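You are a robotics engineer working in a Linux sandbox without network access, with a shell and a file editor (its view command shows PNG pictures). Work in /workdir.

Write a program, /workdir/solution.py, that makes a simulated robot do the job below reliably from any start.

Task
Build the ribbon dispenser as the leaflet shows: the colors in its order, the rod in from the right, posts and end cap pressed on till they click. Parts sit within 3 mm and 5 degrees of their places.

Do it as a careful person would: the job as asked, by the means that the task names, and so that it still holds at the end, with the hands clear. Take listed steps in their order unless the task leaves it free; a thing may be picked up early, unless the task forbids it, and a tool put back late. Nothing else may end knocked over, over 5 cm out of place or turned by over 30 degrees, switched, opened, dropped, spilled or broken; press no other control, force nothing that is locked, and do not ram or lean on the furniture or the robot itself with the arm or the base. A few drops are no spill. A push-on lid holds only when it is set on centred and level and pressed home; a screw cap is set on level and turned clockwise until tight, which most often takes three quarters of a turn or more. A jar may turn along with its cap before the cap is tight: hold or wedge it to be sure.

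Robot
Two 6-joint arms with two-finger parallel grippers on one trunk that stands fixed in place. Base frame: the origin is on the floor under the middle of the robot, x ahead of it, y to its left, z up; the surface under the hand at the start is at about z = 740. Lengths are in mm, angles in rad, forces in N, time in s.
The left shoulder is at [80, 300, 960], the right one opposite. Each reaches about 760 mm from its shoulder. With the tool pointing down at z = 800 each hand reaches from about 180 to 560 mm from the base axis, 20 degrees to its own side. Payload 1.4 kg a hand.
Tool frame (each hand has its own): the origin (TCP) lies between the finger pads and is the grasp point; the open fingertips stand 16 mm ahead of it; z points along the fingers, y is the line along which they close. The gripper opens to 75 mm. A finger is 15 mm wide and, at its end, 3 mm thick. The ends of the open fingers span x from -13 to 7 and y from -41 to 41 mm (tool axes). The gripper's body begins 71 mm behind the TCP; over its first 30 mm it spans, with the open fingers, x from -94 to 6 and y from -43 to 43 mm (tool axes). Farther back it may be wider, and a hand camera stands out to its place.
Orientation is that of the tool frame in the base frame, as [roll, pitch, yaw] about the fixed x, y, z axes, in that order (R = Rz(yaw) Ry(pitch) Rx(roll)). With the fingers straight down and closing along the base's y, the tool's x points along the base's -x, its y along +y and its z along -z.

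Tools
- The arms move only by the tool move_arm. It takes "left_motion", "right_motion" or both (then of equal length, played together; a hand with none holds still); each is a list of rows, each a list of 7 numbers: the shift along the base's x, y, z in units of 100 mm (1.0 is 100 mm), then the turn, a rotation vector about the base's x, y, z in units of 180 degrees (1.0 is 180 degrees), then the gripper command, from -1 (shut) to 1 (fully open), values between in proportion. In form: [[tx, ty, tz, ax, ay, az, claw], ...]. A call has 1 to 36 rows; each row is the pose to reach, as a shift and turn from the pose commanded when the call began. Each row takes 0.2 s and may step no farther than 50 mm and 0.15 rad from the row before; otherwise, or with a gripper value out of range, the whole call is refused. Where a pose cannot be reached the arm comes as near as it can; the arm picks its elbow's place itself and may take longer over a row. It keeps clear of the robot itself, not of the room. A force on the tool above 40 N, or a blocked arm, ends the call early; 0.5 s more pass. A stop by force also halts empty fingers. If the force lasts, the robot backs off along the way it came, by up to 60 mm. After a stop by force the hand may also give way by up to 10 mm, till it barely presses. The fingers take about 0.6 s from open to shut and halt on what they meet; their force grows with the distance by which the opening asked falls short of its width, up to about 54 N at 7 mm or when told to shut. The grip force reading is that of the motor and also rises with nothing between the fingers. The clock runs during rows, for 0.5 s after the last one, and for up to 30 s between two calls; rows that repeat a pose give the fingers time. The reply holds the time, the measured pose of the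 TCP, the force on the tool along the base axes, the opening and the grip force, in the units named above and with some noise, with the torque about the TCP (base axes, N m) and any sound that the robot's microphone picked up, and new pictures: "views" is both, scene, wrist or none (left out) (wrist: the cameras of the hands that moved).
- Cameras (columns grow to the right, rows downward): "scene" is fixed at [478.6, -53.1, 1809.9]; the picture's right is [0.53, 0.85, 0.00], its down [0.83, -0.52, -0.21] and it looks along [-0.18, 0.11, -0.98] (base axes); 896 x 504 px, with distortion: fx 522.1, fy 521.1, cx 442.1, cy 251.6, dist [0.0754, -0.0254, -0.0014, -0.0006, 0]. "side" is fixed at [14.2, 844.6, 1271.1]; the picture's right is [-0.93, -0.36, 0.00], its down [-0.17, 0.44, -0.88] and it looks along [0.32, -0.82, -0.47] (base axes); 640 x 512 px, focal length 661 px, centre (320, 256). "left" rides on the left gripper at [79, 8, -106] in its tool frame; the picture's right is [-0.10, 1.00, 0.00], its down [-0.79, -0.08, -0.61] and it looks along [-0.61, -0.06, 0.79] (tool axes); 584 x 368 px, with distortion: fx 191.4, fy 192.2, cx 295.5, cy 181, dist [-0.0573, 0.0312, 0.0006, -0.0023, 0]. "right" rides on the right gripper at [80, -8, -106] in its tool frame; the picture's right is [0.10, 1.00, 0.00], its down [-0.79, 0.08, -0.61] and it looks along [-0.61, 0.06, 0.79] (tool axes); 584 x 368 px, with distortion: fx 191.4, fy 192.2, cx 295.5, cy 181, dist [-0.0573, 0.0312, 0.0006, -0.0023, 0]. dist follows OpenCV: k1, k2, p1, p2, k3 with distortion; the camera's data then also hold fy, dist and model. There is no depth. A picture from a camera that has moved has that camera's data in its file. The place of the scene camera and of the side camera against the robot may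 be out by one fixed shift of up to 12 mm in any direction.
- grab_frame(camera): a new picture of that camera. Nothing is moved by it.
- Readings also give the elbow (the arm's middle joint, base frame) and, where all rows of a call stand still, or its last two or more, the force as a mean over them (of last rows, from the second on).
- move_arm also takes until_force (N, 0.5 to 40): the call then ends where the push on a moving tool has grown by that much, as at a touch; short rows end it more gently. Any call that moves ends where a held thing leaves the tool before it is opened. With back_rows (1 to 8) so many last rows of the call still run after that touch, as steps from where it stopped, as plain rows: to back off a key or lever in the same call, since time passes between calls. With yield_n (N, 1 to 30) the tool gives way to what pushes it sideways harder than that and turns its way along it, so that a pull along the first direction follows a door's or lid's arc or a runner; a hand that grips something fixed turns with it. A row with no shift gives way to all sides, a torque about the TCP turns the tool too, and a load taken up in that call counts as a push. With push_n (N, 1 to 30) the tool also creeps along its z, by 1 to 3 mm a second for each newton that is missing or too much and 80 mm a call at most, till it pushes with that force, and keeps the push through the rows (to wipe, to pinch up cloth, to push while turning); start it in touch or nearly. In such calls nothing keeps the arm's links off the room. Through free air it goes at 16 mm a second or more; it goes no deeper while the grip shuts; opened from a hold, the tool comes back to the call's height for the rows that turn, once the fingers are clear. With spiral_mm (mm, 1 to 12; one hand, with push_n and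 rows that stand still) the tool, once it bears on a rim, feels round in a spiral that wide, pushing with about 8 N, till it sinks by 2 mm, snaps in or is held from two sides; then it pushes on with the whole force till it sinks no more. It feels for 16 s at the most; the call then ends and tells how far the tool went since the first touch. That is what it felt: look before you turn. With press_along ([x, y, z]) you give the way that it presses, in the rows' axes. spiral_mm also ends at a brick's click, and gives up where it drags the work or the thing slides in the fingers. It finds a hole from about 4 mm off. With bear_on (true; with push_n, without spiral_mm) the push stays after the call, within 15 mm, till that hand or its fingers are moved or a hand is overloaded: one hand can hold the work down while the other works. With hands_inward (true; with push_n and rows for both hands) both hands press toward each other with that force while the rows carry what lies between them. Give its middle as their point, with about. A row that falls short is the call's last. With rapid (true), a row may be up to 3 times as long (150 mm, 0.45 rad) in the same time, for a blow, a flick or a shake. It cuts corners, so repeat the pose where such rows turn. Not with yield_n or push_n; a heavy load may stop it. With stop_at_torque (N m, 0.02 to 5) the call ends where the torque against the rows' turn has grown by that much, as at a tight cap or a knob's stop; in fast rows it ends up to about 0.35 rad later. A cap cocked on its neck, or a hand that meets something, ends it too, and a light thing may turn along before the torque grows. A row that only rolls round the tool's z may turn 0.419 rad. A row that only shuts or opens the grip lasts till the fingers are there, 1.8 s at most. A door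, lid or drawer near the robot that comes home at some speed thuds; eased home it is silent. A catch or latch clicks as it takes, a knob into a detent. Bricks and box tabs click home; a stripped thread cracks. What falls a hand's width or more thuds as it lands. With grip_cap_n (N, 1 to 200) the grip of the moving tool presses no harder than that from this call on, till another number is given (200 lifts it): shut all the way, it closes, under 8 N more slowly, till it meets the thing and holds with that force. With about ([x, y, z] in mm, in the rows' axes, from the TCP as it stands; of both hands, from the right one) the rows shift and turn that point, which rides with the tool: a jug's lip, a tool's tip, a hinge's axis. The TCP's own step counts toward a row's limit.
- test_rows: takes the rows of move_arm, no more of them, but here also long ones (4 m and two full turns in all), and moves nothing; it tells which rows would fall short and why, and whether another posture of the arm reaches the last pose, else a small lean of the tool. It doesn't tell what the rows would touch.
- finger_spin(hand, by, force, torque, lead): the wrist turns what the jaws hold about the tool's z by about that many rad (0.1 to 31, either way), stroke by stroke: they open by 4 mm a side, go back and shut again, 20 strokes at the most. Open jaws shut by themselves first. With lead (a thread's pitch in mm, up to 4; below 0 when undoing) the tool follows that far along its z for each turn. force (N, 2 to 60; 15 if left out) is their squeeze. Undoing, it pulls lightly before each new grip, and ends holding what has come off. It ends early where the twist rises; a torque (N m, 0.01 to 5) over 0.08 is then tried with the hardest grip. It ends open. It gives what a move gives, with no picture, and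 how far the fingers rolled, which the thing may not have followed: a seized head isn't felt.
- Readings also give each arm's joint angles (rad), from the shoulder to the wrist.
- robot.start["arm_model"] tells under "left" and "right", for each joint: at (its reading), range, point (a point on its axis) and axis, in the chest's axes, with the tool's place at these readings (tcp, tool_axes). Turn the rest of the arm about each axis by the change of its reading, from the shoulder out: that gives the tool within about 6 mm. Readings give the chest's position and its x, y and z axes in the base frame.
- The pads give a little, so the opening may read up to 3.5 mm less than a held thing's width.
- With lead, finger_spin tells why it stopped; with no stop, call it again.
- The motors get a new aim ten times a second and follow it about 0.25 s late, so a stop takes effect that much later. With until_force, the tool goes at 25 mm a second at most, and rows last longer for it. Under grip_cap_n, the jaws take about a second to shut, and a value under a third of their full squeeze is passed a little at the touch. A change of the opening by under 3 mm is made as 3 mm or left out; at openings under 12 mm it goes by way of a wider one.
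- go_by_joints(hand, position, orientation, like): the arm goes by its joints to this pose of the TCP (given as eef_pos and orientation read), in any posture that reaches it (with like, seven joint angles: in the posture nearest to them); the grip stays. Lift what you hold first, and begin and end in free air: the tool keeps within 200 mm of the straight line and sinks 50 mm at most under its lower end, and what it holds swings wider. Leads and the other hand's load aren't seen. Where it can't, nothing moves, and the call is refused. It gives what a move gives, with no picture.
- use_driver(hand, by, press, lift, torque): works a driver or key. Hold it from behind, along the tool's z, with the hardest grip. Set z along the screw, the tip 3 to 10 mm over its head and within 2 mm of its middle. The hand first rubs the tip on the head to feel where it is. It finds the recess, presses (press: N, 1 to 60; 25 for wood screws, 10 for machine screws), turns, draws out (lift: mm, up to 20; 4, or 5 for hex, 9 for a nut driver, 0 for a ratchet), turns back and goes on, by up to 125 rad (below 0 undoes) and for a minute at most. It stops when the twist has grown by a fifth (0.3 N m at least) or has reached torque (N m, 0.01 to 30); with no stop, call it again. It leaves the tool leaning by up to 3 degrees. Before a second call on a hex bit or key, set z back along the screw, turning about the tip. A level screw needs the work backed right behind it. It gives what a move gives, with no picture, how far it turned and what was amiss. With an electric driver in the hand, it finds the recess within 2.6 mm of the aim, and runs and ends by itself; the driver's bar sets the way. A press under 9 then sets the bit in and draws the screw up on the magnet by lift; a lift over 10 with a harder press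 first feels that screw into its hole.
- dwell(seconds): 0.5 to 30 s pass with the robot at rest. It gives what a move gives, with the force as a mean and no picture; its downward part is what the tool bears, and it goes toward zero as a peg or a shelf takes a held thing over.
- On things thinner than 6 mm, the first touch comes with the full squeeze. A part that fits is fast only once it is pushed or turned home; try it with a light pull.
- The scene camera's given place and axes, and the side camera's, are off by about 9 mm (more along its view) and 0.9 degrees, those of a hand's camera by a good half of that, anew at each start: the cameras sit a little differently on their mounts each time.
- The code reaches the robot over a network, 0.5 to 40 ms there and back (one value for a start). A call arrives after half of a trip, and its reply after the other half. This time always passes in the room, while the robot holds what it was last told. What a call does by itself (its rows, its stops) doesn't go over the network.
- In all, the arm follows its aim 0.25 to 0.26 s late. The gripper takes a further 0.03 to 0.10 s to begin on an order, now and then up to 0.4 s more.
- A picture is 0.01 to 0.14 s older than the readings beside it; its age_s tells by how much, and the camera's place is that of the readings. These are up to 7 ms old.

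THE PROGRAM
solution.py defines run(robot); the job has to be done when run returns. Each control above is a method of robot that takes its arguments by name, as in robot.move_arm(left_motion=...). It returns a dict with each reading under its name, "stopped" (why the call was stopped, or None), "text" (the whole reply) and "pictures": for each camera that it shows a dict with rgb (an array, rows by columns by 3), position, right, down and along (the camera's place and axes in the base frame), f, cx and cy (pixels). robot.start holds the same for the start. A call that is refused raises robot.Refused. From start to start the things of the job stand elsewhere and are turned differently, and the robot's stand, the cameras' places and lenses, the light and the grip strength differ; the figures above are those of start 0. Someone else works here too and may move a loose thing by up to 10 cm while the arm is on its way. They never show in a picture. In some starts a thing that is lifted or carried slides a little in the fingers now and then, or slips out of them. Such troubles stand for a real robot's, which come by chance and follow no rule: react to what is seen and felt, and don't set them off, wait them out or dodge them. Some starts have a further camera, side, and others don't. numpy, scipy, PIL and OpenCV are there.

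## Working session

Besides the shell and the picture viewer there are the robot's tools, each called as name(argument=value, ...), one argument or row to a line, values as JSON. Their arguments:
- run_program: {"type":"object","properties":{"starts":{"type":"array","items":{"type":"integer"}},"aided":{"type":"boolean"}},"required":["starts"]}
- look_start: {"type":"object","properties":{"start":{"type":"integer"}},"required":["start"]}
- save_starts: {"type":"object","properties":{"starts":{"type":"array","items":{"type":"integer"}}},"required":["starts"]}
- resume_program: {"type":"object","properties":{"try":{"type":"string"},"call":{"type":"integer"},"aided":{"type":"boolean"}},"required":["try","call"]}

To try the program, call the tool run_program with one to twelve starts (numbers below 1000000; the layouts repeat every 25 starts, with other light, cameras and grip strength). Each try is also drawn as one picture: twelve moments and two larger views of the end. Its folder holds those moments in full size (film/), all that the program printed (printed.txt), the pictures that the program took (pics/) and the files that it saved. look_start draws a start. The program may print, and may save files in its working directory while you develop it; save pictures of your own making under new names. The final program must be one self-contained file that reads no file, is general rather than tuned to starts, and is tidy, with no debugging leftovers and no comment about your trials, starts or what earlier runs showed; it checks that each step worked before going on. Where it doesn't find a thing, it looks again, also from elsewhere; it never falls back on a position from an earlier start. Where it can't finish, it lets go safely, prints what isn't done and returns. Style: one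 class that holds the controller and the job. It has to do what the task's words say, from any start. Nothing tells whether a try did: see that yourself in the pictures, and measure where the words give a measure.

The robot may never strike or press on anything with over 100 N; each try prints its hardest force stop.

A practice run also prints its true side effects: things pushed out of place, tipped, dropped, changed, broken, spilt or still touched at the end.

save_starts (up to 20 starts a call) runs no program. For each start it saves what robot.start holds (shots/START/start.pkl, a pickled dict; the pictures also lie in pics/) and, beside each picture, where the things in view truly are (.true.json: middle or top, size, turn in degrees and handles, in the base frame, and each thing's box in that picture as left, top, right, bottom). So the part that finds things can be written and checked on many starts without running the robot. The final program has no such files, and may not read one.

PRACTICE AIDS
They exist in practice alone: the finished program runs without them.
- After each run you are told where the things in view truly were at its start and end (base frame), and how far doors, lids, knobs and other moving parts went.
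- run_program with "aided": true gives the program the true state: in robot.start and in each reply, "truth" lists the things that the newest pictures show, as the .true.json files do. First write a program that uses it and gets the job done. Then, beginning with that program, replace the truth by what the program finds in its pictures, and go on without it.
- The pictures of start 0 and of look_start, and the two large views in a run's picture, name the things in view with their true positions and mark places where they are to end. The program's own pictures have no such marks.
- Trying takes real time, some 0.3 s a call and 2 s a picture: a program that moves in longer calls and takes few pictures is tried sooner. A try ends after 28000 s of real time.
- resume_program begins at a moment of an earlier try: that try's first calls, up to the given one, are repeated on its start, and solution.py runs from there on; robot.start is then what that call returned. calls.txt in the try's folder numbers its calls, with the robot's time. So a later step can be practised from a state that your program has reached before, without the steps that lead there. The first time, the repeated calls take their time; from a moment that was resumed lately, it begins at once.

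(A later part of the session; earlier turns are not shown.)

```bash
cd /workdir && sed -n 1,520p solution.py
```

```text
"""Builds the ribbon dispenser that the leaflet shows.

The steps: turn the base to face the robot; stand five dividers in its slots; lay the spools between them in the leaflet's
order of colours; slide the rod in from the right; press the end cap on from the left; press on both posts; lay the bar over them.

The arms are soft and their readings are some millimetres and degrees off. So shapes of the parts are fitted to the edges in
each picture, and one filter keeps track of the parts, the cameras and the arms' faults. Each step is checked by sight, by the
fingers' opening, by feel or by the click, and is done again if it has failed. `Builder` holds the controller and the job.

Lengths are in mm, forces in N and angles in rad, unless a name or a note says degrees. A frame is a 4 x 4 matrix.
"""
import contextlib
import functools
import itertools

import cv2
import numpy as np
from scipy.linalg import block_diag
from scipy.spatial import ConvexHull, cKDTree
from scipy.spatial.transform import Rotation

DEG = np.pi / 180
EX, EY, EZ = np.eye(3)
TABLE = 740.0


# ---------------------------------------------------------------- rigid motions

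def unit(v):
    v = np.asarray(v, float)
    return v / np.maximum(np.linalg.norm(v, axis=-1, keepdims=True), 1e-12)


def rot(v):
    """The rotation matrix of a rotation vector."""
    return cv2.Rodrigues(np.asarray(v, float))[0]


def rotvec(R):
    return Rotation.from_matrix(R).as_rotvec()


def frame(p=(0, 0, 0), R=None):
    M = np.eye(4)
    M[:3, 3] = p
    if R is not None:
        M[:3, :3] = R
    return M


def flat(p, yaw):
    return frame(p, rot(EZ * yaw))


def inv(M):
    return frame(-M[:3, :3].T @ M[:3, 3], M[:3, :3].T)


def apply(M, P):
    return np.asarray(P, float) @ M[:3, :3].T + M[:3, 3]


def apply_all(frames, P):
    return P @ frames[:, :3, :3].transpose(0, 2, 1) + frames[:, None, :3, 3]


def nudge(d):
    """The motion of six numbers: a shift and a rotation vector."""
    return frame(d[:3], rot(d[3:]))


def gap(A, B):
    """The six numbers that lead from frame A to frame B, in A's axes."""
    D = inv(A) @ B
    return np.r_[D[:3, 3], rotvec(D[:3, :3])]


def adjoint(M):
    """Takes a small motion in the axes of frame M to the same motion about the origin."""
    A = np.zeros((6, 6))
    A[:3, :3] = A[3:, 3:] = M[:3, :3]
    A[:3, 3:] = np.cross(M[:3, 3], M[:3, :3].T).T
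    return A


def shifted(M, d):
    """One frame or an array of them, shifted by d."""
    M = M.copy()
    M[..., :3, 3] += d
    return M


def turn_onto(a, b):
    """The least rotation that takes direction a to direction b."""
    return rot(unit(np.cross(a, b)) * np.arctan2(np.linalg.norm(np.cross(a, b)), np.dot(a, b)))


def grid(*axes):
    """All combinations of the values along some axes, one to a row."""
    return np.array(list(itertools.product(*axes)), float)


def spaced(first, last, pitch):
    return np.linspace(first, last, int(np.ceil(abs(last - first) / pitch)) + 1)


def yaw_of(M):
    return np.arctan2(M[1, 0], M[0, 0])


def wrap(a):
    return (a + np.pi) % (2 * np.pi) - np.pi


def squared(R):
    u, _, v = np.linalg.svd(R)
    return u @ v


def sigma(shift, turn):
    """Standard deviations of a pose from millimetres and degrees."""
    return np.r_[np.broadcast_to(shift, 3), np.broadcast_to(turn, 3) * DEG].astype(float)


# ---------------------------------------------------------------- the arms

UPPER_ARM, FOREARM, WRIST = 264.0, (245.0, 60.0), 74.0
ELBOW_STRAIGHT = np.arctan2(FOREARM[1], FOREARM[0])
TOOL_FROM_WRIST = np.array([44.0, 0.0, 166.3])
TOOL_AHEAD = np.array([[0, 0, 1.0], [0, 1, 0], [-1, 0, 0]])
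TOOL_DOWN = np.diag([-1.0, 1, -1])
STAND_OFF = frame((0, 0, -70))
JOINT_LOW = np.array([-2.58, -1.535, 0.035, -1.535, -1.535, -2.059])
JOINT_HIGH = np.array([2.58, 2.059, 3.054, 1.535, 1.535, 2.059])
HAND_FIELD = np.array([1.4, 0.88])
JOINT_STIFFNESS = np.array([80.0, 80.0, 80.0, 10.0, 10.0, 10.0])


def chain(side, q):
    """The tool's frame, and each joint's point and axis. q is as `joints` gives it; side is 1 (left) or -1."""
    R, p = rot(EZ * q[0]), np.array([60.0, 300.0 * side, 960.0])
    points, axes = [p], [EZ]
    links = ((20, 0, 0), (0, 0, UPPER_ARM), (FOREARM[0], 0, FOREARM[1]), (WRIST, 0, 0), (0, 0, 0))
    for link, axis, angle in zip(links, (EY, EY, EY, EZ, EX), (q[1], q[2] - np.pi / 2, q[3], q[4], q[5])):
        p = p + R @ link
        points.append(p)
        axes.append(R @ axis)
        R = R @ rot(axis * angle)
    R = R @ TOOL_AHEAD
    return frame(p + R @ TOOL_FROM_WRIST, R), np.array(points), np.array(axes)


def joints(side, M):
    """Joint angles (elbow up) for one tool frame or an array of them."""
    w = M[..., :3, 3] - M[..., :3, :3] @ TOOL_FROM_WRIST - (60.0, 300.0 * side, 960.0)
    swing = np.arctan2(w[..., 1], w[..., 0])
    c, s = np.cos(swing)[..., None], np.sin(swing)[..., None]
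    x, y, z = np.moveaxis(M[..., :3, :3] @ TOOL_AHEAD.T, -2, 0)
    ahead, across = c * x + s * y, c * y - s * x
    pitch = np.arctan2(-z[..., 0], ahead[..., 0])
    bend, roll = np.arcsin(np.clip(across[..., 0], -1, 1)), np.arctan2(-across[..., 2], across[..., 1])
    out, up = np.hypot(w[..., 0], w[..., 1]) - 20 - WRIST * np.cos(pitch), w[..., 2] + WRIST * np.sin(pitch)
    span, fore = np.hypot(out, up), np.hypot(*FOREARM)
    fold = np.arccos(np.clip((span ** 2 - UPPER_ARM ** 2 - fore ** 2) / (2 * UPPER_ARM * fore), -1, 1))
    shoulder = np.arctan2(out, up) - np.arctan2(fore * np.sin(fold), UPPER_ARM + fore * np.cos(fold))
    elbow = fold + ELBOW_STRAIGHT
    return np.stack([swing, shoulder, elbow, pitch - shoulder - elbow + np.pi / 2, bend, roll], -1)


def gravity_torques(side, q):
    """The torque of the arm's own weight on each joint, in N m."""
    M, p, axes = chain(side, q)
    middles = np.array([(p[1] + p[2]) / 2, (p[2] + p[3]) / 2, p[3], apply(M, (-44, 0, -110))])
    masses = np.array([1.2, 1.0, 0.4, 1.0]) * (np.arange(6)[:, None] <= (1, 2, 2, 5))
    lever = np.einsum("jk,jkc->jc", masses, middles - p[:, None])
    return 0.00981 * (lever[:, 0] * axes[:, 1] - lever[:, 1] * axes[:, 0])


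def hand_axes(yaw, lean=0.0, toward=None):
    """Fingers down with the camera looking toward `yaw`, then leaning by `lean` toward the bearing `toward`."""
    toward = yaw if toward is None else toward
    return rot(lean * np.array([np.sin(toward), -np.cos(toward), 0])) @ rot(EZ * yaw) @ TOOL_DOWN


# ---------------------------------------------------------------- the look of things

# Per material: log brightness, log red/green and log blue/green against the table, and their spreads.
MATERIALS = {
    "table": (0.00, 0.00, 0.00, 0.15, 0.015),
    "felt": (-0.50, -0.20, -0.05, 0.15, 0.025),
    "wood": (-0.24, 0.19, -0.25, 0.15, 0.035),
    "holder": (-0.62, 0.16, -0.23, 0.30, 0.06),
    "slot": (-1.37, 0.27, -0.34, 0.30, 0.10),
    "white": (0.13, -0.01, 0.03, 0.13, 0.025),
    "card": (0.00, 0.01, -0.03, 0.15, 0.035),
    "pink": (-0.42, 0.49, 0.24, 0.18, 0.05),
    "green": (-0.41, -0.55, -0.24, 0.18, 0.08),
    "yellow": (-0.13, 0.18, -0.88, 0.15, 0.10),
    "purple": (-0.78, 0.27, 0.61, 0.18, 0.06),
    "walnut": (-1.05, 0.21, -0.14, 0.22, 0.06),
    "varnish": (-0.80, 0.24, -0.15, 0.25, 0.03),
    "brass": (-0.47, 0.13, -0.68, 0.35, 0.22),
    "steel": (-0.45, -0.04, 0.04, 0.25, 0.04),
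    "bore": (-1.30, 0.05, -0.05, 0.55, 0.20),
    "hand": (-0.95, -0.01, 0.03, 0.25, 0.05),
    "unknown": (0.00, 0.00, 0.00, 99.0, 99.0),
}
MATERIAL = {name: i for i, name in enumerate(MATERIALS)}
TINT = np.array([m[:3] for m in MATERIALS.values()])
TINT_SPREAD = np.array([(m[3], m[4], m[4]) for m in MATERIALS.values()])
TO_TINT = np.array([[0, 1, 0], [1, -1, 0], [0, -1, 1]], float)


class Solid:
    """A convex piece of a thing; `trust` weighs its edges in a fit. A slim piece that mirrors the room has a `core` line and a `girth`."""

    def __init__(self, points, material, trust=1.0):
        self.core, self.girth = None, 0.0
        points = np.asarray(points, float)
        hull = ConvexHull(points)
        _, first, face = np.unique(np.round(hull.equations, 4) + 0.0, axis=0, return_index=True, return_inverse=True)
        face = face.ravel()
        self.normals, self.offsets = hull.equations[first, :3], -hull.equations[first, 3]
        edges = [(s[(k + 1) % 3], s[(k + 2) % 3], face[i], face[j])
                 for i, s in enumerate(hull.simplices) for k, j in enumerate(hull.neighbors[i])
                 if i < j and face[i] != face[j]]
        a, b, self.face_a, self.face_b = np.array(edges).T
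        self.ends = np.stack([points[a], points[b]], 1)
        self.sharp = np.sum(self.normals[self.face_a] * self.normals[self.face_b], 1) < 0.8
        self.points = points[hull.vertices]
        self.middle = (points.min(0) + points.max(0)) / 2
        self.radius = np.linalg.norm(points - self.middle, axis=1).max()
        self.material, self.trust = MATERIAL[material], trust


def box(x, y, z, material, trust=1.0):
    return Solid(list(itertools.product(x, y, z)), material, trust)


def about(middle, size):
    return middle - size / 2, middle + size / 2


def lathe(profile, material, at=(0, 0, 0), axis=2, trust=1.0, sides=24):
    """A turned piece from (place along the axis, radius) pairs."""
    a = (np.arange(sides) + 0.5) * 2 * np.pi / sides
    grow = 2 / (1 + np.cos(np.pi / sides))
    rings = np.concatenate([np.c_[grow * r * np.cos(a), grow * r * np.sin(a), np.full(sides, z)] for z, r in profile])
    return Solid(np.roll(rings, axis + 1, 1) + at, material, trust)


def prism(x, outline, material, trust=1.0):
    return Solid([(u, y, z) for u in x for y, z in outline], material, trust)


# The base: x runs to the dispenser's right, y to its back, z up from the table.
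BASE_HALF, BASE_TOP = (108.0, 68.0), 26.0
SLOT_X, SLOT_Y, SLOT_FLOOR = 42.0 * np.arange(-2, 3), 20.0, 14.0
BAY_X = (SLOT_X[1:] + SLOT_X[:-1]) / 2
PEG_X, PEG_Y, PEG_TOP = (-84.0, 84.0), -48.0, 36.0
REST_Z = 54.0
# Parts have their middle as origin. The axis of a divider, spool, rod or cap is its x, that of a post its z.
DIVIDER_HALF, DIVIDER_HOLE = (3.0, 35.0, 31.0), 10.5
SPOOL_R, SPOOL_HALF = 28.0, 15.0
ROD_HALF, ROD_R, HEAD_R, HEAD_FROM = 105.0, 3.0, 11.0, 89.0
CAP_HALF, CAP_R = 11.0, 11.0
POST_HALF, POST_R, POST_BEVEL, POST_SHOULDER = 15.0, 8.0, 3.8, 5.0
BAR_HALF = (98.0, 9.0, 4.5)
BOARD_HALF, BOARD_TOP, BENCH_HALF = (130.0, 110.0), 8.0, 700.0
RACK_X, RACK_Y = 46.0 * np.arange(-2, 3), -55.0
NEST_X, NEST_Y, NEST_Z = 64.0 * np.arange(-1.5, 2), 61.3, 36.0
ROD_REST, BAR_REST, CAP_REST = (0.0, 71.3, 24.0), (0.0, 5.3, 20.5), (75.0, -70.4, 19.0)
STUD_X, STUD_Y = (-80.0, -10.0), -70.0
# The leaflet: its printed areas (left, right, bottom, top, darkness), and each bay's spool in its two largest drawings.
SHEET_HALF, SHEET_HEIGHT, SHEET_LEAN = 210.0, 297.0, 60 * DEG
SHEET_PRINT = ((-200, 66, 276, 294, 0.4), (-198, -135, 172, 205, 0.6), (-112, -52, 168, 212, 0.25), (-35, 30, 170, 212, 0.35),
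               (48, 108, 172, 210, 0.25), (142, 198, 162, 222, 0.35), (-197, -133, 35, 75, 0.25), (-114, -50, 35, 75, 0.35),
               (-32, 68, 42, 98, 0.75), (87, 195, 29, 99, 0.8))
SHEET_SPOOLS = (((108, 74), (-6.5, 90.5)), ((130, 74), (11.5, 85.5)), ((151, 74), (28.5, 80.5)), ((172.5, 74), (45.5, 76)))
RIBBONS = ("green", "pink", "purple", "yellow")
# A finger from its tip back: the tool's z, the span in x, and its faces' distances from the pad's plane.
FINGER = ((15.5, -1.5, 4.3, 0, 2.6), (10, -6.5, 5.5, 0, 3.4), (-5, -20, 5.6, 0, 6.1), (-18, -31, 6.2, 0.6, 8.6),
          (-32, -44, 6.2, 1.2, 15), (-45, -60, 6.2, 1.3, 20.4), (-56, -100, 6.2, 1.3, 26), (-70, -100, 6.2, 1.3, 28))
HAND_BALLS = np.array([(x, side * y, z, r) for side in (-1, 1) for x, y, z, r in (
    (-5, 20, 0, 24), (-22, 28, -38, 30), (-72, 24, -76, 38), (-16, 24, -80, 38), (-44, 0, -130, 36), (-44, 0, -168, 44),
    (35, 4, -120, 18), (87, 8, -117, 22))], float)


def base_shape():
    solids = [box(about(0, 2 * BASE_HALF[0]), about(0, 2 * BASE_HALF[1]), (0, BASE_TOP), "wood")]
    solids += [box(about(x, 6.8), about(SLOT_Y, 71.0), (BASE_TOP - 1, BASE_TOP + 0.05), "slot") for x in SLOT_X]
    wedge = ((11, BASE_TOP), (23, BASE_TOP), (23, BASE_TOP + 8.5))
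    solids += [prism(about(x, 35.0), [(SLOT_Y + s * y, z) for y, z in wedge], "wood", 0.0) for x in BAY_X for s in (-1, 1)]
    solids += [lathe([(BASE_TOP, 2.8), (PEG_TOP - 1, 2.8), (PEG_TOP, 1.8)], "brass", (x, PEG_Y, 0), sides=12) for x in PEG_X]
    return solids


def divider_shape():
    t, w, h = DIVIDER_HALF
    corner = [(s * (w - 12 + 12 * np.cos(a)), h - 12 + 12 * np.sin(a)) for s in (-1, 1) for a in np.linspace(0, np.pi / 2, 5)]
    return [prism((-t, t), corner + [(-w, -h), (w, -h)], "white"),
            lathe([(-t - 0.05, 4.8), (t + 0.05, 4.8)], "bore", (0, 0, DIVIDER_HOLE), 0, 0.5, 12)]


def spool_shape(colour):
    w = SPOOL_HALF
    return [lathe([(-w + 1.6, SPOOL_R - 1.4), (w - 1.6, SPOOL_R - 1.4)], colour, axis=0, sides=36),
            lathe([(-w, SPOOL_R), (-w + 1.6, SPOOL_R)], "card", axis=0, sides=36),
            lathe([(w - 1.6, SPOOL_R), (w, SPOOL_R)], "card", axis=0, sides=36),
            lathe([(-w - 0.05, 7.2), (w + 0.05, 7.2)], "bore", axis=0)]


def rod_shape():
    shaft = lathe([(-ROD_HALF, 0.9), (-ROD_HALF + 6, ROD_R), (HEAD_FROM, ROD_R)], "steel", axis=0)
    shaft.core, shaft.girth = np.array([[(-ROD_HALF + 4, 0, 0), (HEAD_FROM - 3, 0, 0)]]), ROD_R
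    return [shaft, lathe([(HEAD_FROM, HEAD_R), (ROD_HALF, HEAD_R)], "steel", axis=0)]


def cap_shape():
    return [lathe([(-CAP_HALF, 8.1), (-CAP_HALF + 3.8, CAP_R), (CAP_HALF, CAP_R)], "walnut", axis=0),
            lathe([(0, 4.3), (CAP_HALF + 0.05, 4.3)], "bore", axis=0, trust=0.3)]


def post_shape():
    return [lathe([(-POST_HALF, POST_R), (POST_BEVEL, POST_R)], "brass"),
            lathe([(POST_BEVEL, 3.0), (POST_HALF - 4, 3.0), (POST_HALF, 1.2)], "brass", sides=12),
            lathe([(-POST_HALF - 0.05, 4.3), (0, 4.3)], "bore", trust=0.3, sides=12)]


def bar_shape():
    x, y, z = BAR_HALF
    return [box((-x, x), (-y, y), (-z, z), "varnish")] + [
        lathe([(-z - 0.05, 3.5), (z + 0.05, 3.5)], "bore", (u, 0, 0), trust=0.5, sides=12) for u in PEG_X]


def plate():
    return box(about(0, 2 * BOARD_HALF[0]), about(0, 2 * BOARD_HALF[1]), (0, BOARD_TOP), "felt")


def spool_board_shape():
    solids = [plate()]
    solids += [box(about(x + s * 6.6, 6.0), about(RACK_Y, 70.0), (BOARD_TOP, 20), "holder", 0.5) for x in RACK_X for s in (-1, 1)]
    solids += [box(about(x, 36.0), about(NEST_Y + s * 18.0, 9.0), (BOARD_TOP, 17), "holder", 0.0) for x in NEST_X for s in (-1, 1)]
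    return solids


def rod_board_shape():
    solids = [plate()]
    solids += [box(about(x, 10.0), about(BAR_REST[1], 40.0), (BOARD_TOP, 16), "holder", 0.5) for x in (-60, 60)]
    for x in (-70, 50):
        solids.append(box(about(x, 10.0), about(ROD_REST[1], 40.0), (BOARD_TOP, 20), "holder", 0.5))
        solids += [box(about(x, 10.0), about(ROD_REST[1] + s * 7.8, 8.8), (20, 25), "holder", 0.5) for s in (-1, 1)]
    solids += [box(about(CAP_REST[0], 30.0), about(STUD_Y + s * 12.0, 6.0), (BOARD_TOP, 13), "holder", 0.5) for s in (-1, 1)]
    solids += [lathe([(BOARD_TOP, 2.3), (16, 2.3)], "holder", (x, STUD_Y, 0), trust=0.5, sides=12) for x in STUD_X]
    return solids


def on_sheet(u, v):
    """The point of the leaning leaflet that lies u to the right of its middle and v up from its foot."""
    return np.stack(np.broadcast_arrays(u, v * np.cos(SHEET_LEAN), v * np.sin(SHEET_LEAN)), -1)


def leaflet_shape():
    marks = np.linspace(-3, SHEET_HEIGHT + 10, 13)
    return [Solid([on_sheet(u, v) + (0, y, 0) for u, v, y in grid((-SHEET_HALF - 5, SHEET_HALF + 5), band, (0, 5))], "unknown", 0.0)
            for band in zip(marks, marks[1:])]


def trunk_shape():
    return [box((-100, 166), (-440, 440), (780, 860), "unknown", 0.0)] + [
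        lathe([(860, 55.0), (1020, 55.0)], "unknown", (60, y, 0), trust=0.0, sides=12) for y in (-300, 300)]


def finger_shape(side):
    """A finger in the tool's axes, its pad at y = 0 and its back toward `side`."""
    return [Solid([(x, side * y, level[0]) for level in pair for x in level[1:3] for y in level[3:]], "hand", float(pair[1][0] > -50))
            for pair in zip(FINGER, FINGER[1:])]


def palm_shape():
    return [box((-94, 6), (-48, 48), (-101, -60), "hand", 0.0),
            lathe([(-200, 32.0), (-101, 32.0)], "hand", (-44, 0, 0), trust=0.0, sides=12)]


# ---------------------------------------------------------------- pictures

class Picture:
    """One picture with its lens, its camera and the hands that may show in it. `pose` is the camera's frame as the robot gave it."""

    def __init__(self, data, camera=None, hands=()):
        self.rgb, self.camera, self.hands = np.asarray(data["rgb"], np.float32), camera, list(hands)
        self.focal = np.array([data["f"], data.get("fy", data["f"])], float)
        self.centre = np.array([data["cx"], data["cy"]], float) - 0.5
        self.lens = np.array(data.get("dist", np.zeros(5)), float)
        self.size, self.tint = np.array(self.rgb.shape[1::-1]), None
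        self.pose = frame(data["position"], squared(np.array([data["right"], data["down"], data["along"]]).T))
        corners = self.rays(np.array([(0, 0), (1, 0), (0, 1), (1, 1)]) * self.size)
        self.field = (corners[:, :2] / corners[:, 2:]).max(0), (corners[:, :2] / corners[:, 2:]).min(0)

    def freeze(self):
        """Keep the camera and the hands where they are now, so that the picture stays of use when the arms move on."""
        self.camera, *self.hands = (Body(body.name, body.solids, body.pose) for body in [self.camera] + self.hands)
        return self

    def bend(self, xy):
        k1, k2, p1, p2, k3 = self.lens
        x, y = xy[..., 0], xy[..., 1]
        r = x * x + y * y
        g = 1 + r * (k1 + r * (k2 + r * k3))
        return np.stack([x * g + 2 * p1 * x * y + p2 * (r + 2 * x * x), y * g + p1 * (r + 2 * y * y) + 2 * p2 * x * y], -1)

    def pixels(self, Q):
        """Pixels of points in the camera's frame; those out of its field are held near its rim."""
        xy = Q[..., :2] / np.maximum(Q[..., 2:], 1e-3)
        return self.bend(np.clip(xy, 1.25 * self.field[1], 1.25 * self.field[0])) * self.focal + self.centre

    def rays(self, uv):
        """Unit rays through pixels, in the camera's frame."""
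        aim = (np.asarray(uv, float) - self.centre) / self.focal
        xy = aim.copy()
        for _ in range(12):
            xy += 0.7 * (aim - self.bend(xy))
        return unit(np.concatenate([xy, np.ones_like(xy[..., :1])], -1))

    def project(self, points):
        """Pixels of points in the room."""
        return self.pixels(apply(inv(self.camera.pose), points))

    def trace(self, uv, bodies):
        """What shows at some pixels: their rays in the room's axes, and all that `cast` tells."""
        rays = self.rays(uv) @ self.camera.pose[:3, :3].T
        return rays, *cast(bodies, self.camera.place, rays)

    def extent(self, part):
        """A measure of how large a part shows."""
        points = apply(part.pose, part.points)
        return np.sum(self.inside(self.project(points)) / np.linalg.norm(points - self.camera.place, axis=1))

    def inside(self, uv, margin=2):
        return np.all((uv >= margin) & (uv <= self.size - 1 - margin), -1)

    def read(self, uv, image=None):
        """Colours at an array (n, m, 2) of pixels."""
        return cv2.remap(self.rgb if image is None else image, uv.astype(np.float32), None, cv2.INTER_LINEAR,
                         borderMode=cv2.BORDER_REPLICATE)


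class Body:
    """A thing, a hand or a camera. `local` is its frame in that of its parent; `glare` is by how much reflections shift its edges."""

    def __init__(self, name, solids=(), local=None, parent=None):
        self.name, self.solids, self.parent = name, list(solids), parent
        self.local = np.eye(4) if local is None else local
        self.state, self.lost, self.glare, self.plate = None, False, 0.0, False

    @property
    def pose(self):
        return self.local if self.parent is None else self.parent.pose @ self.local

    @property
    def place(self):
        return self.pose[:3, 3]

    def line(self):
        """The body and those that it rides on."""
        return [self] + ([] if self.parent is None else self.parent.line())

    def contains(self, point):
        point = apply(inv(self.pose), point)
        return any(np.all(solid.normals @ point < solid.offsets) for solid in self.solids)

    def twists(self):
        """How each of the body's own unknowns moves it, as columns of twists about the origin."""
        return adjoint(self.pose)

    def correct(self, d):
        self.local = self.local @ nudge(d)


def cast(bodies, eye, rays):
    """What rays from one point meet first: distance, index of the body, material and the face's upward part."""
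    with np.errstate(divide="ignore"):
        depth = np.where(rays[:, 2] < 0, (TABLE - eye[2]) / rays[:, 2], np.inf)
    owner = np.full(len(rays), -1)
    material = np.where(np.isfinite(depth), MATERIAL["table"], MATERIAL["unknown"])
    upward = np.ones(len(rays))
    for index, body in enumerate(bodies):
        M = body.pose
        start, local = M[:3, :3].T @ (eye - M[:3, 3]), rays @ M[:3, :3]
        for solid in body.solids:
            to = solid.middle - start
            spare = to @ to - solid.radius ** 2
            near = np.flatnonzero(local @ to > np.sqrt(spare)) if spare > 0 else np.arange(len(rays))
            room = solid.offsets - solid.normals @ start
            front = np.flatnonzero(room < 0)
            if not len(near) or not len(front):
                continue
            slope = local[near] @ solid.normals.T
            enter = room[front] / np.minimum(slope[:, front], -1e-9)
            face, t = enter.argmax(1), enter.max(1)
            hit = (t < depth[near]) & np.all(slope * t[:, None] <= room + 1e-4, 1)
            where = near[hit]
            depth[where], owner[where], material[where] = t[hit], index, solid.material
            upward[where] = solid.normals[front[face[hit]]] @ M[2, :3]
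    return depth, owner, material, upward


def expected_tint(material, upward):
    """Mean and spread of the colour of faces; those that look sideways get less light."""
    tint, spread = TINT[material].copy(), TINT_SPREAD[material].copy()
    aside = np.clip(1 - upward, 0, 1.2)
    tint[:, 0] -= 0.5 * aside ** 1.3
    spread = np.hypot(spread, aside[:, None] * (0.2, 0.03, 0.04))
    return tint, spread


class Edges:
    """Points on the edges of bodies as a camera should see them, with the change of colour across each.

    Where the colours on the two sides are much alike, the edge is `vague`: any step in brightness will do.
```

```bash
cd /workdir && sed -n 521,1020p solution.py
```

```text
    """

    def __init__(self, picture, bodies, scene, spacing=3.0):
        self.picture = picture
        to_eye = inv(picture.camera.pose)
        found = [self.outline(k, solid, to_eye @ body.pose, spacing)
                 for k, body in enumerate(bodies) for solid in body.solids if solid.trust > 0]
        self.body, self.trust, self.girth, self.point, self.pixel, self.normal, far = (np.concatenate(part) for part in zip(*found))
        across = np.concatenate([self.pixel + s * self.normal for s in (0, -1.3, 1.3)])
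        depth, owner, material, upward = (a.reshape(3, -1) for a in picture.trace(across, scene)[1:])
        (tint_a, spread_a), (tint_b, spread_b) = (expected_tint(material[s], upward[s]) for s in (1, 2))
        step, variance = tint_b - tint_a, spread_a ** 2 + spread_b ** 2 + 0.015 ** 2
        contrast = np.sqrt(np.sum(step ** 2 / variance, 1))
        own, streak = np.array([scene.index(b) for b in bodies])[self.body], self.girth > 0
        self.girth *= picture.focal[0] / far
        self.vague, self.outward = (contrast < 2.5) | streak, ((owner[1] == own).astype(float) - (owner[2] == own)) * ~streak
        self.filter = np.where(self.vague[:, None], (2.0, 3.3, 1.4), (step / variance) @ TO_TINT / np.maximum(contrast, 1)[:, None] ** 2)
        self.trust *= np.where(streak, 1, np.clip(contrast / 4, 0.3, 1))
        clear = np.all((owner[1:] == own) | (depth[1:] > far - 3 - 0.03 * far), 0) & np.any(owner[1:] == own, 0) & (depth[0] > far - 0.6)
        marked = np.all(material[1:] != MATERIAL["unknown"], 0) & ((contrast > 1.3) | (material[1] != material[2]))
        self.keep(np.where(streak, owner[0] == own, clear & marked))

    def outline(self, k, solid, M, spacing):
        """Evenly spaced points on the outline and the creases of one solid, or on its core; its frame in the camera is M."""
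        front = solid.normals @ inv(M)[:3, 3] > solid.offsets
        a, b = front[solid.face_a], front[solid.face_b]
        ends = solid.core if solid.girth else solid.ends[(a != b) | (a & b & solid.sharp)]
        cuts = np.ceil(np.linalg.norm(ends[:, 1] - ends[:, 0], axis=1) / 8).astype(int)
        edge = np.repeat(np.arange(len(ends)), cuts)
        step = (ends[edge, 1] - ends[edge, 0]) / cuts[edge, None]
        begin = ends[edge, 0] + step * (np.arange(len(edge)) - (np.cumsum(cuts) - cuts)[edge])[:, None]
        near, far = (self.picture.pixels(apply(M, P)) for P in (begin, begin + step))
        length = np.linalg.norm(far - near, axis=1) * (self.picture.inside(near) | self.picture.inside(far))
        total = np.cumsum(length)
        marks = np.arange(spacing / 2, total[-1] if len(total) else 0, spacing)
        at = np.searchsorted(total, marks)
        point = begin[at] + step[at] * (1 - (total[at] - marks) / length[at])[:, None]
        seen = apply(M, point)
        pixel = self.picture.pixels(seen)
        along = unit(self.picture.pixels(apply(M, point + 0.02 * step[at])) - pixel)
        good = self.picture.inside(pixel, 4) & (seen[:, 2] > 15)
        n = good.sum()
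        return (np.full(n, k), np.full(n, float(solid.trust)), np.full(n, solid.girth), point[good], pixel[good],
                along[good] @ np.array([[0, 1.0], [-1, 0]]), np.linalg.norm(seen[good], axis=1))

    def keep(self, which):
        for name, value in list(vars(self).items()):
            if isinstance(value, np.ndarray):
                setattr(self, name, value[which])

    def search(self, reach, count=4):
        """The best steps of the right colour, or streaks, within `reach` pixels of each point: their offsets and worth."""
        end = np.ceil(reach + self.girth.max()) + 2
        s = np.arange(-end, end + 0.1, 0.5)
        line = self.pixel[:, None] + s[None, :, None] * self.normal[:, None]
        along = self.normal[:, None, ::-1] * (1, -1)
        colour = sum(self.picture.read(line + t * along) for t in (-1, 0, 1)) / 3 + 6
        s, mean = s[3:-3], (colour[:, 6:] + colour[:, :-6]) / 2
        wide = np.einsum("nsc,nc->ns", np.log(colour[:, 6:] / colour[:, :-6]), self.filter)
        slopes = np.array([np.einsum("nsc,nc->ns", (colour[:, 4 + i:len(s) + 4 + i] - colour[:, 2 + i:len(s) + 2 + i]) / mean, self.filter)
                           for i in (-1, 0, 1)])
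        sign = np.where(self.vague[:, None], np.sign(slopes[1]), 1)
        response, strength = slopes * sign, np.minimum(wide * sign, 2.5 * slopes[1] * sign)
        if (streak := self.girth > 0).any():
            window = np.maximum(1 - ((s[:, None] - s) / (self.girth[streak, None, None] + 1.5)) ** 2, 0)
            rise, fall = (np.einsum("nij,nj->ni", window, np.maximum(k * slopes[1, streak] - 0.1, 0)) for k in (1, -1))
            strength[streak] = 0.5 * rise * fall / (rise + fall + 1e-6)
            response[:, streak] = [np.roll(strength[streak], k, 1) for k in (1, 0, -1)]
        before, here, after = response
        peak = (here > before) & (here >= after) & self.picture.inside(line[:, 3:-3], 1)
        strength = np.where(peak, np.clip(strength, 0, 1), 0)
        fine = 0.25 * (before - after) / np.minimum(before - 2 * here + after, -1e-9)
        order = np.argsort(-strength * np.exp(-0.5 * (s / (2 * reach)) ** 2), 1)[:, :count]
        self.offset = np.take_along_axis(s + np.clip(fine, -0.25, 0.25), order, 1)
        self.worth = np.clip((np.take_along_axis(strength, order, 1) - 0.1 - 0.1 * self.vague[:, None]) / 0.45, 0, 1)

    def match(self, moved, width):
        """For points moved along their normals: the offset of the step that suits each best, and how well (0 to 1)."""
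        suit = self.worth * np.exp(-0.5 * ((self.offset - moved[:, None]) / width) ** 2)
        best = suit.argmax(1)[:, None]
        return np.take_along_axis(self.offset, best, 1)[:, 0], np.take_along_axis(suit, best, 1)[:, 0]


# ---------------------------------------------------------------- finding things by their colour

def tints(picture, scene):
    """A picture's log colours against those of the table in it."""
    if picture.tint is not None:
        return picture.tint
    logs = np.log(cv2.GaussianBlur(picture.rgb, (0, 0), 0.7) + 6) @ TO_TINT.T.astype(np.float32)
    uv = grid(*(np.arange(4, n - 4, 9) for n in picture.size)).astype(int)
    rays, depth, owner, _, _ = picture.trace(uv, scene)
    x, y, _ = (picture.camera.place + rays * np.minimum(depth, 1e4)[:, None]).T
    bare = (owner < 0) & (x > 250) & (x < 800) & (np.abs(y) < 560)
    sample = logs[uv[:, 1], uv[:, 0]][bare if bare.sum() > 20 else slice(None)][:1500]
    kin = np.exp(-0.5 * np.sum(((sample[:, None] - sample) / (0.25, 0.035, 0.035)) ** 2, 2))
    kin = kin[np.argmax(kin.sum(1) * np.exp(sample[:, 0]))]
    picture.tint = logs - kin @ sample / kin.sum()
    return picture.tint


def unlikeness(tint, material, upward=0.7):
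    """The squared distance of colours from that of a material, in spreads that allow for shade and cast."""
    mean, spread = expected_tint(np.atleast_1d(material), np.atleast_1d(upward))
    return np.sum(((tint - mean) / np.hypot(spread, (0.3, 0.035, 0.04))) ** 2, -1)


def colour_gain(picture, part, others):
    """How much better a part accounts for the colours within its outline than what lies behind it, in squares of 3 pixels."""
    uv = picture.project(apply(part.pose, part.points))
    pitch = max(np.sqrt(np.prod(np.ptp(uv, axis=0)) / 1200), 1.0)
    uv = grid(*(np.arange(low, high + 1, pitch) for low, high in zip(uv.min(0), uv.max(0))))
    uv = uv[picture.inside(uv)]
    if not len(uv):
        return 0.0
    tint = picture.read(uv[None], tints(picture, others))[0]
    _, far, _, *behind = picture.trace(uv, others)
    _, near, owner, *own = picture.trace(uv, [part])
    gain = np.minimum(unlikeness(tint, *behind), 10) - np.minimum(unlikeness(tint, *own), 10)
    return (gain - np.clip(gain, -1.3, 1.3))[(owner == 0) & (near < far)].sum() / 9 * (pitch / 3) ** 2


def coloured(picture, material, scene):
    """The pixels of a material's colour that the scene does not account for."""
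    tint = tints(picture, scene)
    misfit = unlikeness(tint, material)
    v, u = np.nonzero(misfit < 7)
    *_, behind, upward = picture.trace(np.c_[u, v], scene)
    mask = np.zeros(misfit.shape, np.uint8)
    mask[v, u] = (misfit[v, u] < unlikeness(tint[v, u], behind, upward) - 2) & (behind != MATERIAL["hand"])
    return cv2.morphologyEx(mask, cv2.MORPH_OPEN, np.ones((2, 2)))


def outlined(picture, scene):
    """The pixels on edges where the scene has a plain face."""
    light = cv2.GaussianBlur(tints(picture, scene)[..., 0], (0, 0), 0.7)
    slope = np.stack(np.gradient(light)[::-1], -1)
    v, u = np.nonzero(np.linalg.norm([slope, slope - cv2.GaussianBlur(slope, (0, 0), 4)], axis=-1).min(0) > 0.018)
    sides = [np.array(picture.trace(np.c_[u, v] + s * unit(slope[v, u]), scene)[2:]) for s in (-4, 0, 4)]
    mask = np.zeros(light.shape, np.uint8)
    mask[v, u] = np.all(np.ptp(sides, axis=0) < 0.1, 0) & (sides[1][1] < MATERIAL["hand"]) & (sides[1][2] > 0.9)
    return cv2.morphologyEx(mask, cv2.MORPH_OPEN, np.ones((2, 2)))


def patches(picture, material, scene):
    """Patches in which a thing of some material may lie, whole and cut down to what is over level ground.

    Gives each one's rays and the height under it.
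    """
    masks = [(coloured(picture, material, scene), 3)]
    if material in (MATERIAL["white"], MATERIAL["steel"]):
        masks.append((outlined(picture, scene), 7))
    for mask, bridge in masks:
        v, u = np.nonzero(mask)
        rays, depth, *_ = picture.trace(np.c_[u, v], scene)
        x, y, z = (picture.camera.place + rays * np.minimum(depth, 1e4)[:, None]).T
        whole = np.full(len(z), np.inf)
        for top in (np.inf, TABLE + BOARD_TOP + 1):
            mask[v, u] = (x > 150) & (x < 950) & (np.abs(y) < 780) & (z < top)
            count, labels = cv2.connectedComponents(cv2.dilate(mask, np.ones((bridge, bridge))))
            label = (labels * mask)[v, u]
            sizes = np.bincount(label, minlength=count)
            for k in 1 + np.flatnonzero(sizes[1:] > 9):
                if sizes[k] < 0.85 * whole[label == k].max():
                    yield rays[label == k], np.percentile(z[label == k], 30)
            whole = sizes[label]


def hull(spots):
    return cv2.convexHull(spots.astype(np.float32))


def guesses(picture, part, scene):
    """Frames in which a part would fill the patches of its colour, the likeliest first."""
    outline = np.concatenate([s.points for s in part.solids if s.material == part.solids[0].material])
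    start, found = picture.camera.place, []
    for rays, floor in patches(picture, part.solids[0].material, scene):
        for stance in part.stances + (part.leans if part.stray else []):
            level = floor + np.mean(apply(stance, outline)[:, 2])
            spots = (start + rays * (level - start[2]) / rays[:, 2:])[:, :2]
            patch = hull(spots)
            middle, _, angle = cv2.minAreaRect(patch)
            for yaw in angle * DEG + part.bearings(stance):
                M = flat((*middle, floor), yaw)
                sight = apply(M @ stance, outline) - start
                shape = (start + sight * (level - start[2]) / sight[:, 2:])[:, :2]
                size = np.ptp(shape @ M[:2, :2], axis=0)
                low, high = np.percentile(spots @ M[:2, :2], (0.3, 99.7), 0) - np.percentile(shape @ M[:2, :2], (0, 100), 0)
                if np.all((high - low > -0.65 * size) & (high - low < 1.2 * size + 10)):
                    for d in grid(*[(a, b) if abs(b - a) > 10 + 0.05 * s else ((a + b) / 2,) for a, b, s in zip(low, high, size)]):
                        guess = hull(shape + M[:2, :2] @ d)
                        both = cv2.intersectConvexConvex(guess, patch)[0]
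                        found.append((both / (cv2.contourArea(guess) + cv2.contourArea(patch) - both), M @ frame((*d, 0)) @ stance))
    return [M for _, M in sorted(found, key=lambda guess: -guess[0])]


def ribbon_order(picture, scene, places):
    """The ribbon colour at each of four sets of points, or None where the picture leaves a doubt."""
    uv = picture.project(places)
    tint = picture.read(uv, tints(picture, scene))[..., 1:]
    hues = TINT[[MATERIAL[colour] for colour in RIBBONS], 1:]
    strength = np.minimum(np.linalg.norm(tint, axis=-1) / 0.3, 1) * picture.inside(uv)
    votes = np.mean(strength[..., None] * np.exp(8 * (unit(tint) @ unit(hues).T - 1)), 1)
    ranked = sorted((votes[range(4), order].sum(), order) for order in itertools.permutations(range(4)))
    return [RIBBONS[k] for k in ranked[-1][1]] if ranked[-1][0] - ranked[-2][0] > 0.25 else None


def print_match(picture, dark, trials, points, ink):
    """How well the ink at some points of the leaflet goes with a picture's dark marks, for rows of x, y and turn."""
    spots = np.exp(1j * trials[:, 2:]) * (points[:, :2] @ (1, 1j)) + trials[:, :2] @ [[1], [1j]]
    uv = picture.project(np.stack(np.broadcast_arrays(spots.real, spots.imag, TABLE + points[:, 2]), -1))
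    seen = picture.inside(uv)
    count = seen.sum(1, keepdims=True) + 1
    a, b = (seen * (w - np.sum(w * seen, 1, keepdims=True) / count) for w in (ink, picture.read(uv, dark)))
    return np.sum(a * b, 1) / np.sqrt((np.sum(a * a, 1) + 0.5) * (np.sum(b * b, 1) + 0.5)) * seen.mean(1) ** 0.2


def find_leaflet(picture):
    """The frame in which the leaflet's print matches a picture best, and how well (0 to 1)."""
    best, score = np.array([650.0, 30.0, -np.pi / 2]), 0.0
    scale = picture.focal[0] / np.linalg.norm(picture.camera.place - (*best[:2], TABLE))
    light = np.log(picture.rgb.min(2) + 20)
    dark = np.minimum(cv2.morphologyEx(light, cv2.MORPH_BLACKHAT, np.ones((int(75 * scale) | 1,) * 2)), 0.8)
    dark = np.maximum(dark - cv2.morphologyEx(dark, cv2.MORPH_OPEN, np.ones((int(25 * scale) | 1,) * 2)) / 2, 0)
    for pitch, steps in ((16.0, (15, 22, 6)), (10.0, (3, 3, 3)), (6.0, (3, 3, 3))):
        u, v = grid(spaced(-200, 200, pitch * 1.3), spaced(15, 290, pitch * 1.3)).T
        ink = sum(shade * np.clip(0.5 + np.minimum(u - a, b - u) / pitch, 0, 1) * np.clip(0.5 + np.minimum(v - c, d - v) / pitch, 0, 1)
                  for a, b, c, d, shade in SHEET_PRINT)
        step = np.array([pitch, pitch, pitch / 160]) * (pitch / 16)
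        trials = best + grid(*(np.arange(-n, n + 1) for n in steps)) * step
        blurred = cv2.GaussianBlur(dark, (0, 0), 0.4 * pitch * scale)
        match = np.concatenate([print_match(picture, blurred, some, on_sheet(u, v), ink) for some in np.array_split(trials, 2 * steps[0] + 1)])
        best, score = trials[match.argmax()], match.max()
    return flat((*best[:2], TABLE), best[2]), score


# ---------------------------------------------------------------- the parts

def turned(axis, degrees):
    return frame(R=rot(axis * degrees * DEG))


def grips(point, across, width, depths, angles=range(0, 360, 10), demerit=0.0, way=-EZ):
    """Ways to hold a part between pads that close along `across`: the tool's frame, the width held and a demerit.

    `point` lies that deep between the fingers, which come along `way` and turn about `across` by the angles.
    """
    down = frame(point, np.c_[np.cross(across, way), across, way])
    return [(down @ turned(EY, angle) @ frame((0, 0, -depth)), width, demerit + 0.25 * k)
            for k, depth in enumerate(depths) for angle in angles]


class Part(Body):
    """A loose thing: how it can lie, which turns leave it looking the same, and how it can be held.

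    Let go at up to `rock` degrees from a stance, it falls into that stance.
    One that is `stray` has fallen and may lie anyhow, such as in one of its `leans`.
    The turns in `mimics` change its look but little; the first one turns it end for end.
    """

    def __init__(self, name, solids, stances=(np.eye(4),), axis=None, flips=(), holds=(), rock=0, glare=0.0, leans=(), mimics=()):
        super().__init__(name, solids)
        self.axis, self.glare, self.lost, self.sure, self.stray = axis, glare, True, False, False
        self.doubted, self.refuted, self.mimics = np.zeros(3), [], mimics
        self.level = len(stances) == 1 and axis is None
        points = np.concatenate([np.linspace(*edge, 2 + int(np.linalg.norm(edge[1] - edge[0]) / 8)) for s in solids for edge in s.ends])
        self.points = points[np.unique(np.round(points / 3), axis=0, return_index=True)[1]]
        self.plate = np.ptp(points[:, 0]) < 0.2 * np.ptp(points[:, 1:], axis=0).min()
        self.stances, self.leans = ([self.grounded(M) for M in frames] for frames in (stances, leans))
        self.steady = [M for M in self.stances if (size := np.ptp(apply(M, points), axis=0))[2] < 3 * size.min()]
        self.flips = [np.eye(4)] + [turned(flip, 180) for flip in flips]
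        spins = [np.eye(4)] if axis is None else [turned(axis, angle) for angle in range(0, 360, 10)]
        self.turns = np.array([flip @ spin for flip in self.flips for spin in spins])
        self.grips, self.widths, self.demerits = (np.array([hold[k] for hold in holds]) for k in range(3))
        if holds:
            apart = np.arccos(np.clip(self.grips[:, :3, 2] @ self.grips[:, :3, 2].T, -1, 1)) / DEG
            alike = (self.demerits[:, None] == self.demerits) & (apart < rock + 1)
            self.askew = np.where(alike, 0.6 * (apart / 10) ** 2, np.inf)

    def grounded(self, M):
        """A frame, shifted up or down until the part's lowest point is at height zero."""
        return shifted(M, -EZ * min(apply(M, solid.points)[:, 2].min() for solid in self.solids))

    def bearings(self, stance):
        """The turns about the vertical that make a difference to a stance."""
        up = stance[2, :3]
        if self.axis is not None and abs(up @ self.axis) > 0.99:
            return np.zeros(1)
        return np.arange(0, 180 if any(up @ flip[:3, :3] @ up > 0.99 for flip in self.flips[1:]) else 360, 30) * DEG

    def nearest(self, goal, M):
        """Of the frames in which the part looks as in `goal`, the one that is nearest to M."""
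        options = [goal @ flip for flip in self.flips]
        if self.axis is not None:
            options = [frame(G[:3, 3], turn_onto(M[:3, :3] @ self.axis, G[:3, :3] @ self.axis) @ M[:3, :3]) for G in options]
        return max(options, key=lambda G: np.sum(G[:3, :3] * M[:3, :3]))

    def play(self, shift, turn, pivot=None):
        """The motions of so many mm and degrees in the frame `pivot`, or in the room's axes; a round part has no roll."""
        motions = adjoint(inv(self.pose) @ (frame(self.place) if pivot is None else pivot)) * sigma(shift, turn)
        if self.axis is not None:
            motions[3:] -= np.outer(self.axis, self.axis @ motions[3:])
        return motions


UPRIGHT, SLANTS = np.eye(4), range(-60, 61, 10)


def base():
    """The base is held with a fingertip in each of two slots."""
    return Part("base", base_shape(), holds=[hold for x in BAY_X for across in (EX, -EX) for hold in
                                             grips((x, SLOT_Y, BASE_TOP - 3), across, 35, [12], range(-30, 41, 10))])


def divider():
    holds = grips((0, 0, 11), EX, 6, [10], SLANTS) + grips((0, 0, 6), EY, 70, [11, 13.5, 14.8], demerit=2)
    for side in (-1, 1):
        holds += grips((0, 18 * side, 11), EX, 6, [10], range(-30, 31, 15), 1.5)
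        holds += grips((0, 0, 0), side * EZ, 62, [11, 13.5, 14.8], SLANTS, 2.1, EX)
        for offset in (-19, 19):
            holds += grips((0, offset, 0), side * EZ, 62, [13.5, 14.8], range(-45, 46, 15), 2.7, EX)
        holds += grips((0, 0, -18), EY, 70, [13.5, 14.8], range(-45, 46, 15), 2.8, side * EX)
    for way in (EY, -EY, EZ, -EZ):
        holds += grips(way * (10 - np.array(DIVIDER_HALF)), EX, 6, [10], SLANTS, 3, way)
    spins = [turned(EX, spin) for spin in (0, 180, 90, 270)]
    leans = [turned(EY, slope) @ spin for slope in (25, 60) for spin in spins]
    return Part("divider", divider_shape(), [UPRIGHT, turned(EY, 90)], None, [EZ], holds, leans=leans, mimics=spins[1:])


def spool(colour):
    return Part(colour + " spool", spool_shape(colour), [UPRIGHT, turned(EY, 90)], EX, [EZ],
                grips((0, 0, 21), EX, 30, [10.5], SLANTS) + grips((0, 0, 0), EY, 56, [7, 11], demerit=2)
                + grips((0, 0, 26), EX, 30, [14], range(-30, 31, 10), 12), 10, leans=[turned(EY, 25), turned(EY, 60)])


def rod():
    return Part("rod", rod_shape(), [turned(EY, -2.4)], EX, (), [hold for across in (EY, -EY) for hold in grips(
        (99, 0, 0), across, 22, [9, 11, 12.5], SLANTS) + grips((25, 0, 0), across, 6, [10, 12], SLANTS, 1)], glare=0.75)


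def cap():
    return Part("end cap", cap_shape(), [UPRIGHT, turned(EY, 90), turned(EY, -90)], EX, (),
                grips((0, 0, 0), EY, 22, [8, 10, 11.5, 13]) + grips((0, 0, 0), EX, 22, [10], [0], 2) + grips((0, 0, 0), -EX, 22, [10], [0], 2),
                20, 0.5, mimics=[turned(EY, 180)])


def post():
    holds = grips((0, 0, -5), EY, 16, [8, 10, 12])
    for side in (-1, 1):
        for z, demerit in ((-11, 1.2), (1, 1.3)):
            holds += grips((0, 0, z), EY, 16, [11.5], range(-40, 41, 10), demerit, side * EX)
        holds += grips((0, 0, 0), side * EZ, 30, [9, 11], [0], 2, EX)
    return Part("post", post_shape(), [UPRIGHT, turned(EY, 90)], EZ, (), holds, 20, 0.3, mimics=[turned(EY, 180)])


def bar():
    holds = grips((0, 0, 0), EY, 18, [8, 11, 13], SLANTS) + grips((30, 0, 0), EY, 18, [11, 13], SLANTS, 1.5)
    return Part("bar", bar_shape(), [UPRIGHT, turned(EX, 90)], None, [EX, EY, EZ], holds + grips((0, 0, 0), EZ, 9, [11], SLANTS, 2.1, EY))


class Seat:
    """Where a part belongs, in the base's axes, and by how many mm and degrees it can `rattle` there.

    It goes in along `way`, `lift` mm higher than it rests, and enters a hole at each of the `gates`, so many mm from home.
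    It is let go `drop` mm from home, or pressed on if it `clicks`.
    """

    def __init__(self, name, parts, place, rattle, way, gates, lift=0.0, drop=0.0, clicks=False, arms=("left", "right")):
        self.name, self.parts, self.local, self.rattle, self.way, self.gates = name, parts, frame(place), rattle, way, gates
        self.lift, self.drop, self.clicks, self.arms = lift, drop, clicks, arms
        self.search, self.halt, self.probe = (0.75, 4, 9 if clicks else 7) if way[2] else (1.3, 7, 7 if clicks else 11)
        self.part, self.presses = None, 0

    def before(self, left, aside=0, twist=0):
        """The part's frame on its way in, `left` mm from home."""
        return shifted(self.local @ frame(R=rot(twist * self.way)), aside + self.lift * EZ - left * self.way)


# ---------------------------------------------------------------- where things are

FEW_EDGES = 5


class Arm(Body):
    """A hand. Its frame follows from the motors' readings and the arm's faults, which the pictures tell.

    The faults: six joint offsets, six joint sags per N m, the mount's shift and turn, and a rest in the tool's axes.
    """

    USUAL = np.r_[np.array([0, 5, -1, 8, 0, 0, 0, 0.7, 0.4, 8.7, 15, 0]) / 1000, 0, 0, 0, 0, -0.0142, 0, np.zeros(6)]
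    REST = sigma(0.42, 0.09)
    SPREAD = np.r_[np.array([6, 9, 9, 48, 22, 28, 0.01, 0.5, 0.8, 3, 3, 0.01]) / 1000, sigma(1.3, (0.15, 0.25, 0.03)), REST]
    BACKLASH = np.array([2.1, 0.3, 0.1, 0.5, 0.5, 0.6]) / 1000

    def __init__(self, name, side):
        super().__init__(name, palm_shape())
        self.side, self.shoulder = side, frame((60.0, 300.0 * side, 960.0))
        self.fingers = [Body("finger", finger_shape(s), parent=self) for s in (-1, 1)]
        self.camera = Body(name, parent=self)
        self.faults, self.slack = self.USUAL.copy(), np.zeros(6)
        self.q = joints(side, frame((430.0, 320.0 * side, 850.0), TOOL_DOWN))
        middle, points, axes = chain(side, self.q)
        self.levers = np.cross(axes, middle[:3, 3] - points).T
        self.faults[12:15] = middle[:3, 3] - self.tool(self.q)[:3, 3]
        self.local = self.tool(self.q)
        self.usual, self.spread = self.faults.copy(), self.prior()
        self.width, self.opening, self.views = 75.0, 75.0, 0
        self.held, self.seat, self.grasp, self.mishaps = None, None, 0.0, 0
        self.command, self.heading, self.astray = self.q, np.zeros(6), False
        self.aim, self.load = self.q, np.zeros(6)
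        self.droop, self.friction = np.zeros(6), np.array([3, 10, 5, 3, 4, 5]) / 1000

    def prior(self):
        """The faults' covariance: together they leave the TCP nearly right in the middle of the work space."""
        tie = np.eye(24)
        tie[12:15] -= (adjoint(frame(-self.place)) @ self.twists())[:3]
        tie[12:15, 12:15], tie[12:15, 18:] = np.eye(3), 0
        return tie @ np.diag(self.SPREAD ** 2) @ tie.T

    def oddness(self):
        """How unlikely the faults are that the arm is thought to have; about 20 is to be expected."""
        return (self.faults - self.usual) @ np.linalg.solve(self.spread, self.faults - self.usual)

    def bend(self, q):
        """By how much the joints truly differ from the readings q."""
        return self.faults[:6] + self.faults[6:12] * gravity_torques(self.side, q) - self.BACKLASH * self.slack

    def mount(self):
        return self.shoulder @ nudge(self.faults[12:18]) @ inv(self.shoulder)

    def shortfall(self, q):
        """The readings make up for the joints' offsets by a shift that fades as the arm stretches. Gives what is lost of it."""
        shift, fold = -self.levers @ self.faults[:6], q[..., 2] - ELBOW_STRAIGHT
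        swing, lean = q[..., 0], q[..., 1] + fold / 2
        outward = np.sin(lean) * (np.cos(swing) * shift[0] + np.sin(swing) * shift[1]) + np.cos(lean) * shift[2]
        return 1.25 * np.clip(1 - 22 * fold / (np.abs(outward) + 1e-6), 0, 1)[..., None] * shift

    def tool(self, q):
        return shifted(self.mount() @ chain(self.side, q + self.bend(q))[0] @ nudge(self.faults[18:]), -self.shortfall(q))

    def unsagged(self, frames, rounds):
        """The joint readings for one tool frame or an array of them, apart from the joints' sag."""
        frames, lost = inv(self.mount()) @ frames @ inv(nudge(self.faults[18:])), 0
        for _ in range(rounds):
            q = joints(self.side, shifted(frames, lost)) - self.faults[:6]
            lost = self.shortfall(q)
            if not lost.any():
                break
        return q

    def readings_for(self, M):
        """The joint readings at which the tool truly is at M, or as near to it as the limits allow."""
        q = self.unsagged(M, 7)
        return np.clip(q + self.faults[:6] - self.bend(q), JOINT_LOW + (0, 0, 0.4, 0, 0, 0), JOINT_HIGH)

    def room(self, frames):
        """For an array of tool frames: the angle left to the nearest limit. Below 0 a frame is out of reach."""
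        q = self.unsagged(frames, 3)
        return np.minimum(np.minimum(q - JOINT_LOW, JOINT_HIGH - q).min(-1), (q[..., 2] - ELBOW_STRAIGHT - 0.35) / 2)

    def twists(self):
        _, points, axes = chain(self.side, self.q + self.bend(self.q))
        turns = adjoint(self.mount()) @ np.vstack([np.cross(points, axes).T, axes.T])
        return np.hstack([turns, turns * gravity_torques(self.side, self.q), adjoint(self.shoulder), adjoint(self.local)])

    def correct(self, d):
        self.faults += d
        self.local = self.tool(self.q)

    def yielding(self, q, wrench):
        """By how much the command has to lead the joints q for the TCP to give a force (N) and a torque (N m)."""
        M, points, axes = chain(self.side, q)
        torques = np.cross(axes, M[:3, 3] - points) @ wrench[:3] / 1000 + axes @ wrench[3:]
        return torques * (1 / JOINT_STIFFNESS + self.faults[6:12])

    def balls(self, q):
        """The arm at readings q as balls: rows of x, y, z and radius."""
        M, points, axes = chain(self.side, q)
        links = np.concatenate([np.linspace(a, b, 5) for a, b in zip(points[1:4], points[2:5])] + [[points[4] + 55 * axes[4]]])
        return np.r_[np.c_[links, np.full(len(links), 48.0)], np.c_[apply(M, HAND_BALLS[:, :3]), HAND_BALLS[:, 3]]]

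    def set_width(self, width):
        self.width = width
        for finger, s in zip(self.fingers, (-1, 1)):
            finger.local = frame((0, s * width / 2, 0))


class Belief:
    """An extended Kalman filter over the frames of bodies, fed by the edges that pictures show."""

    def __init__(self):
        self.cov, self.bodies = np.zeros((0, 0)), []
        self.random = np.random.default_rng(0)

    def add(self, body, cov):
        n = len(self.cov)
        body.state = slice(n, n + len(cov))
        self.cov = np.pad(self.cov, (0, len(cov)))
        self.cov[n:, n:] = cov
        self.bodies.append(body)
```

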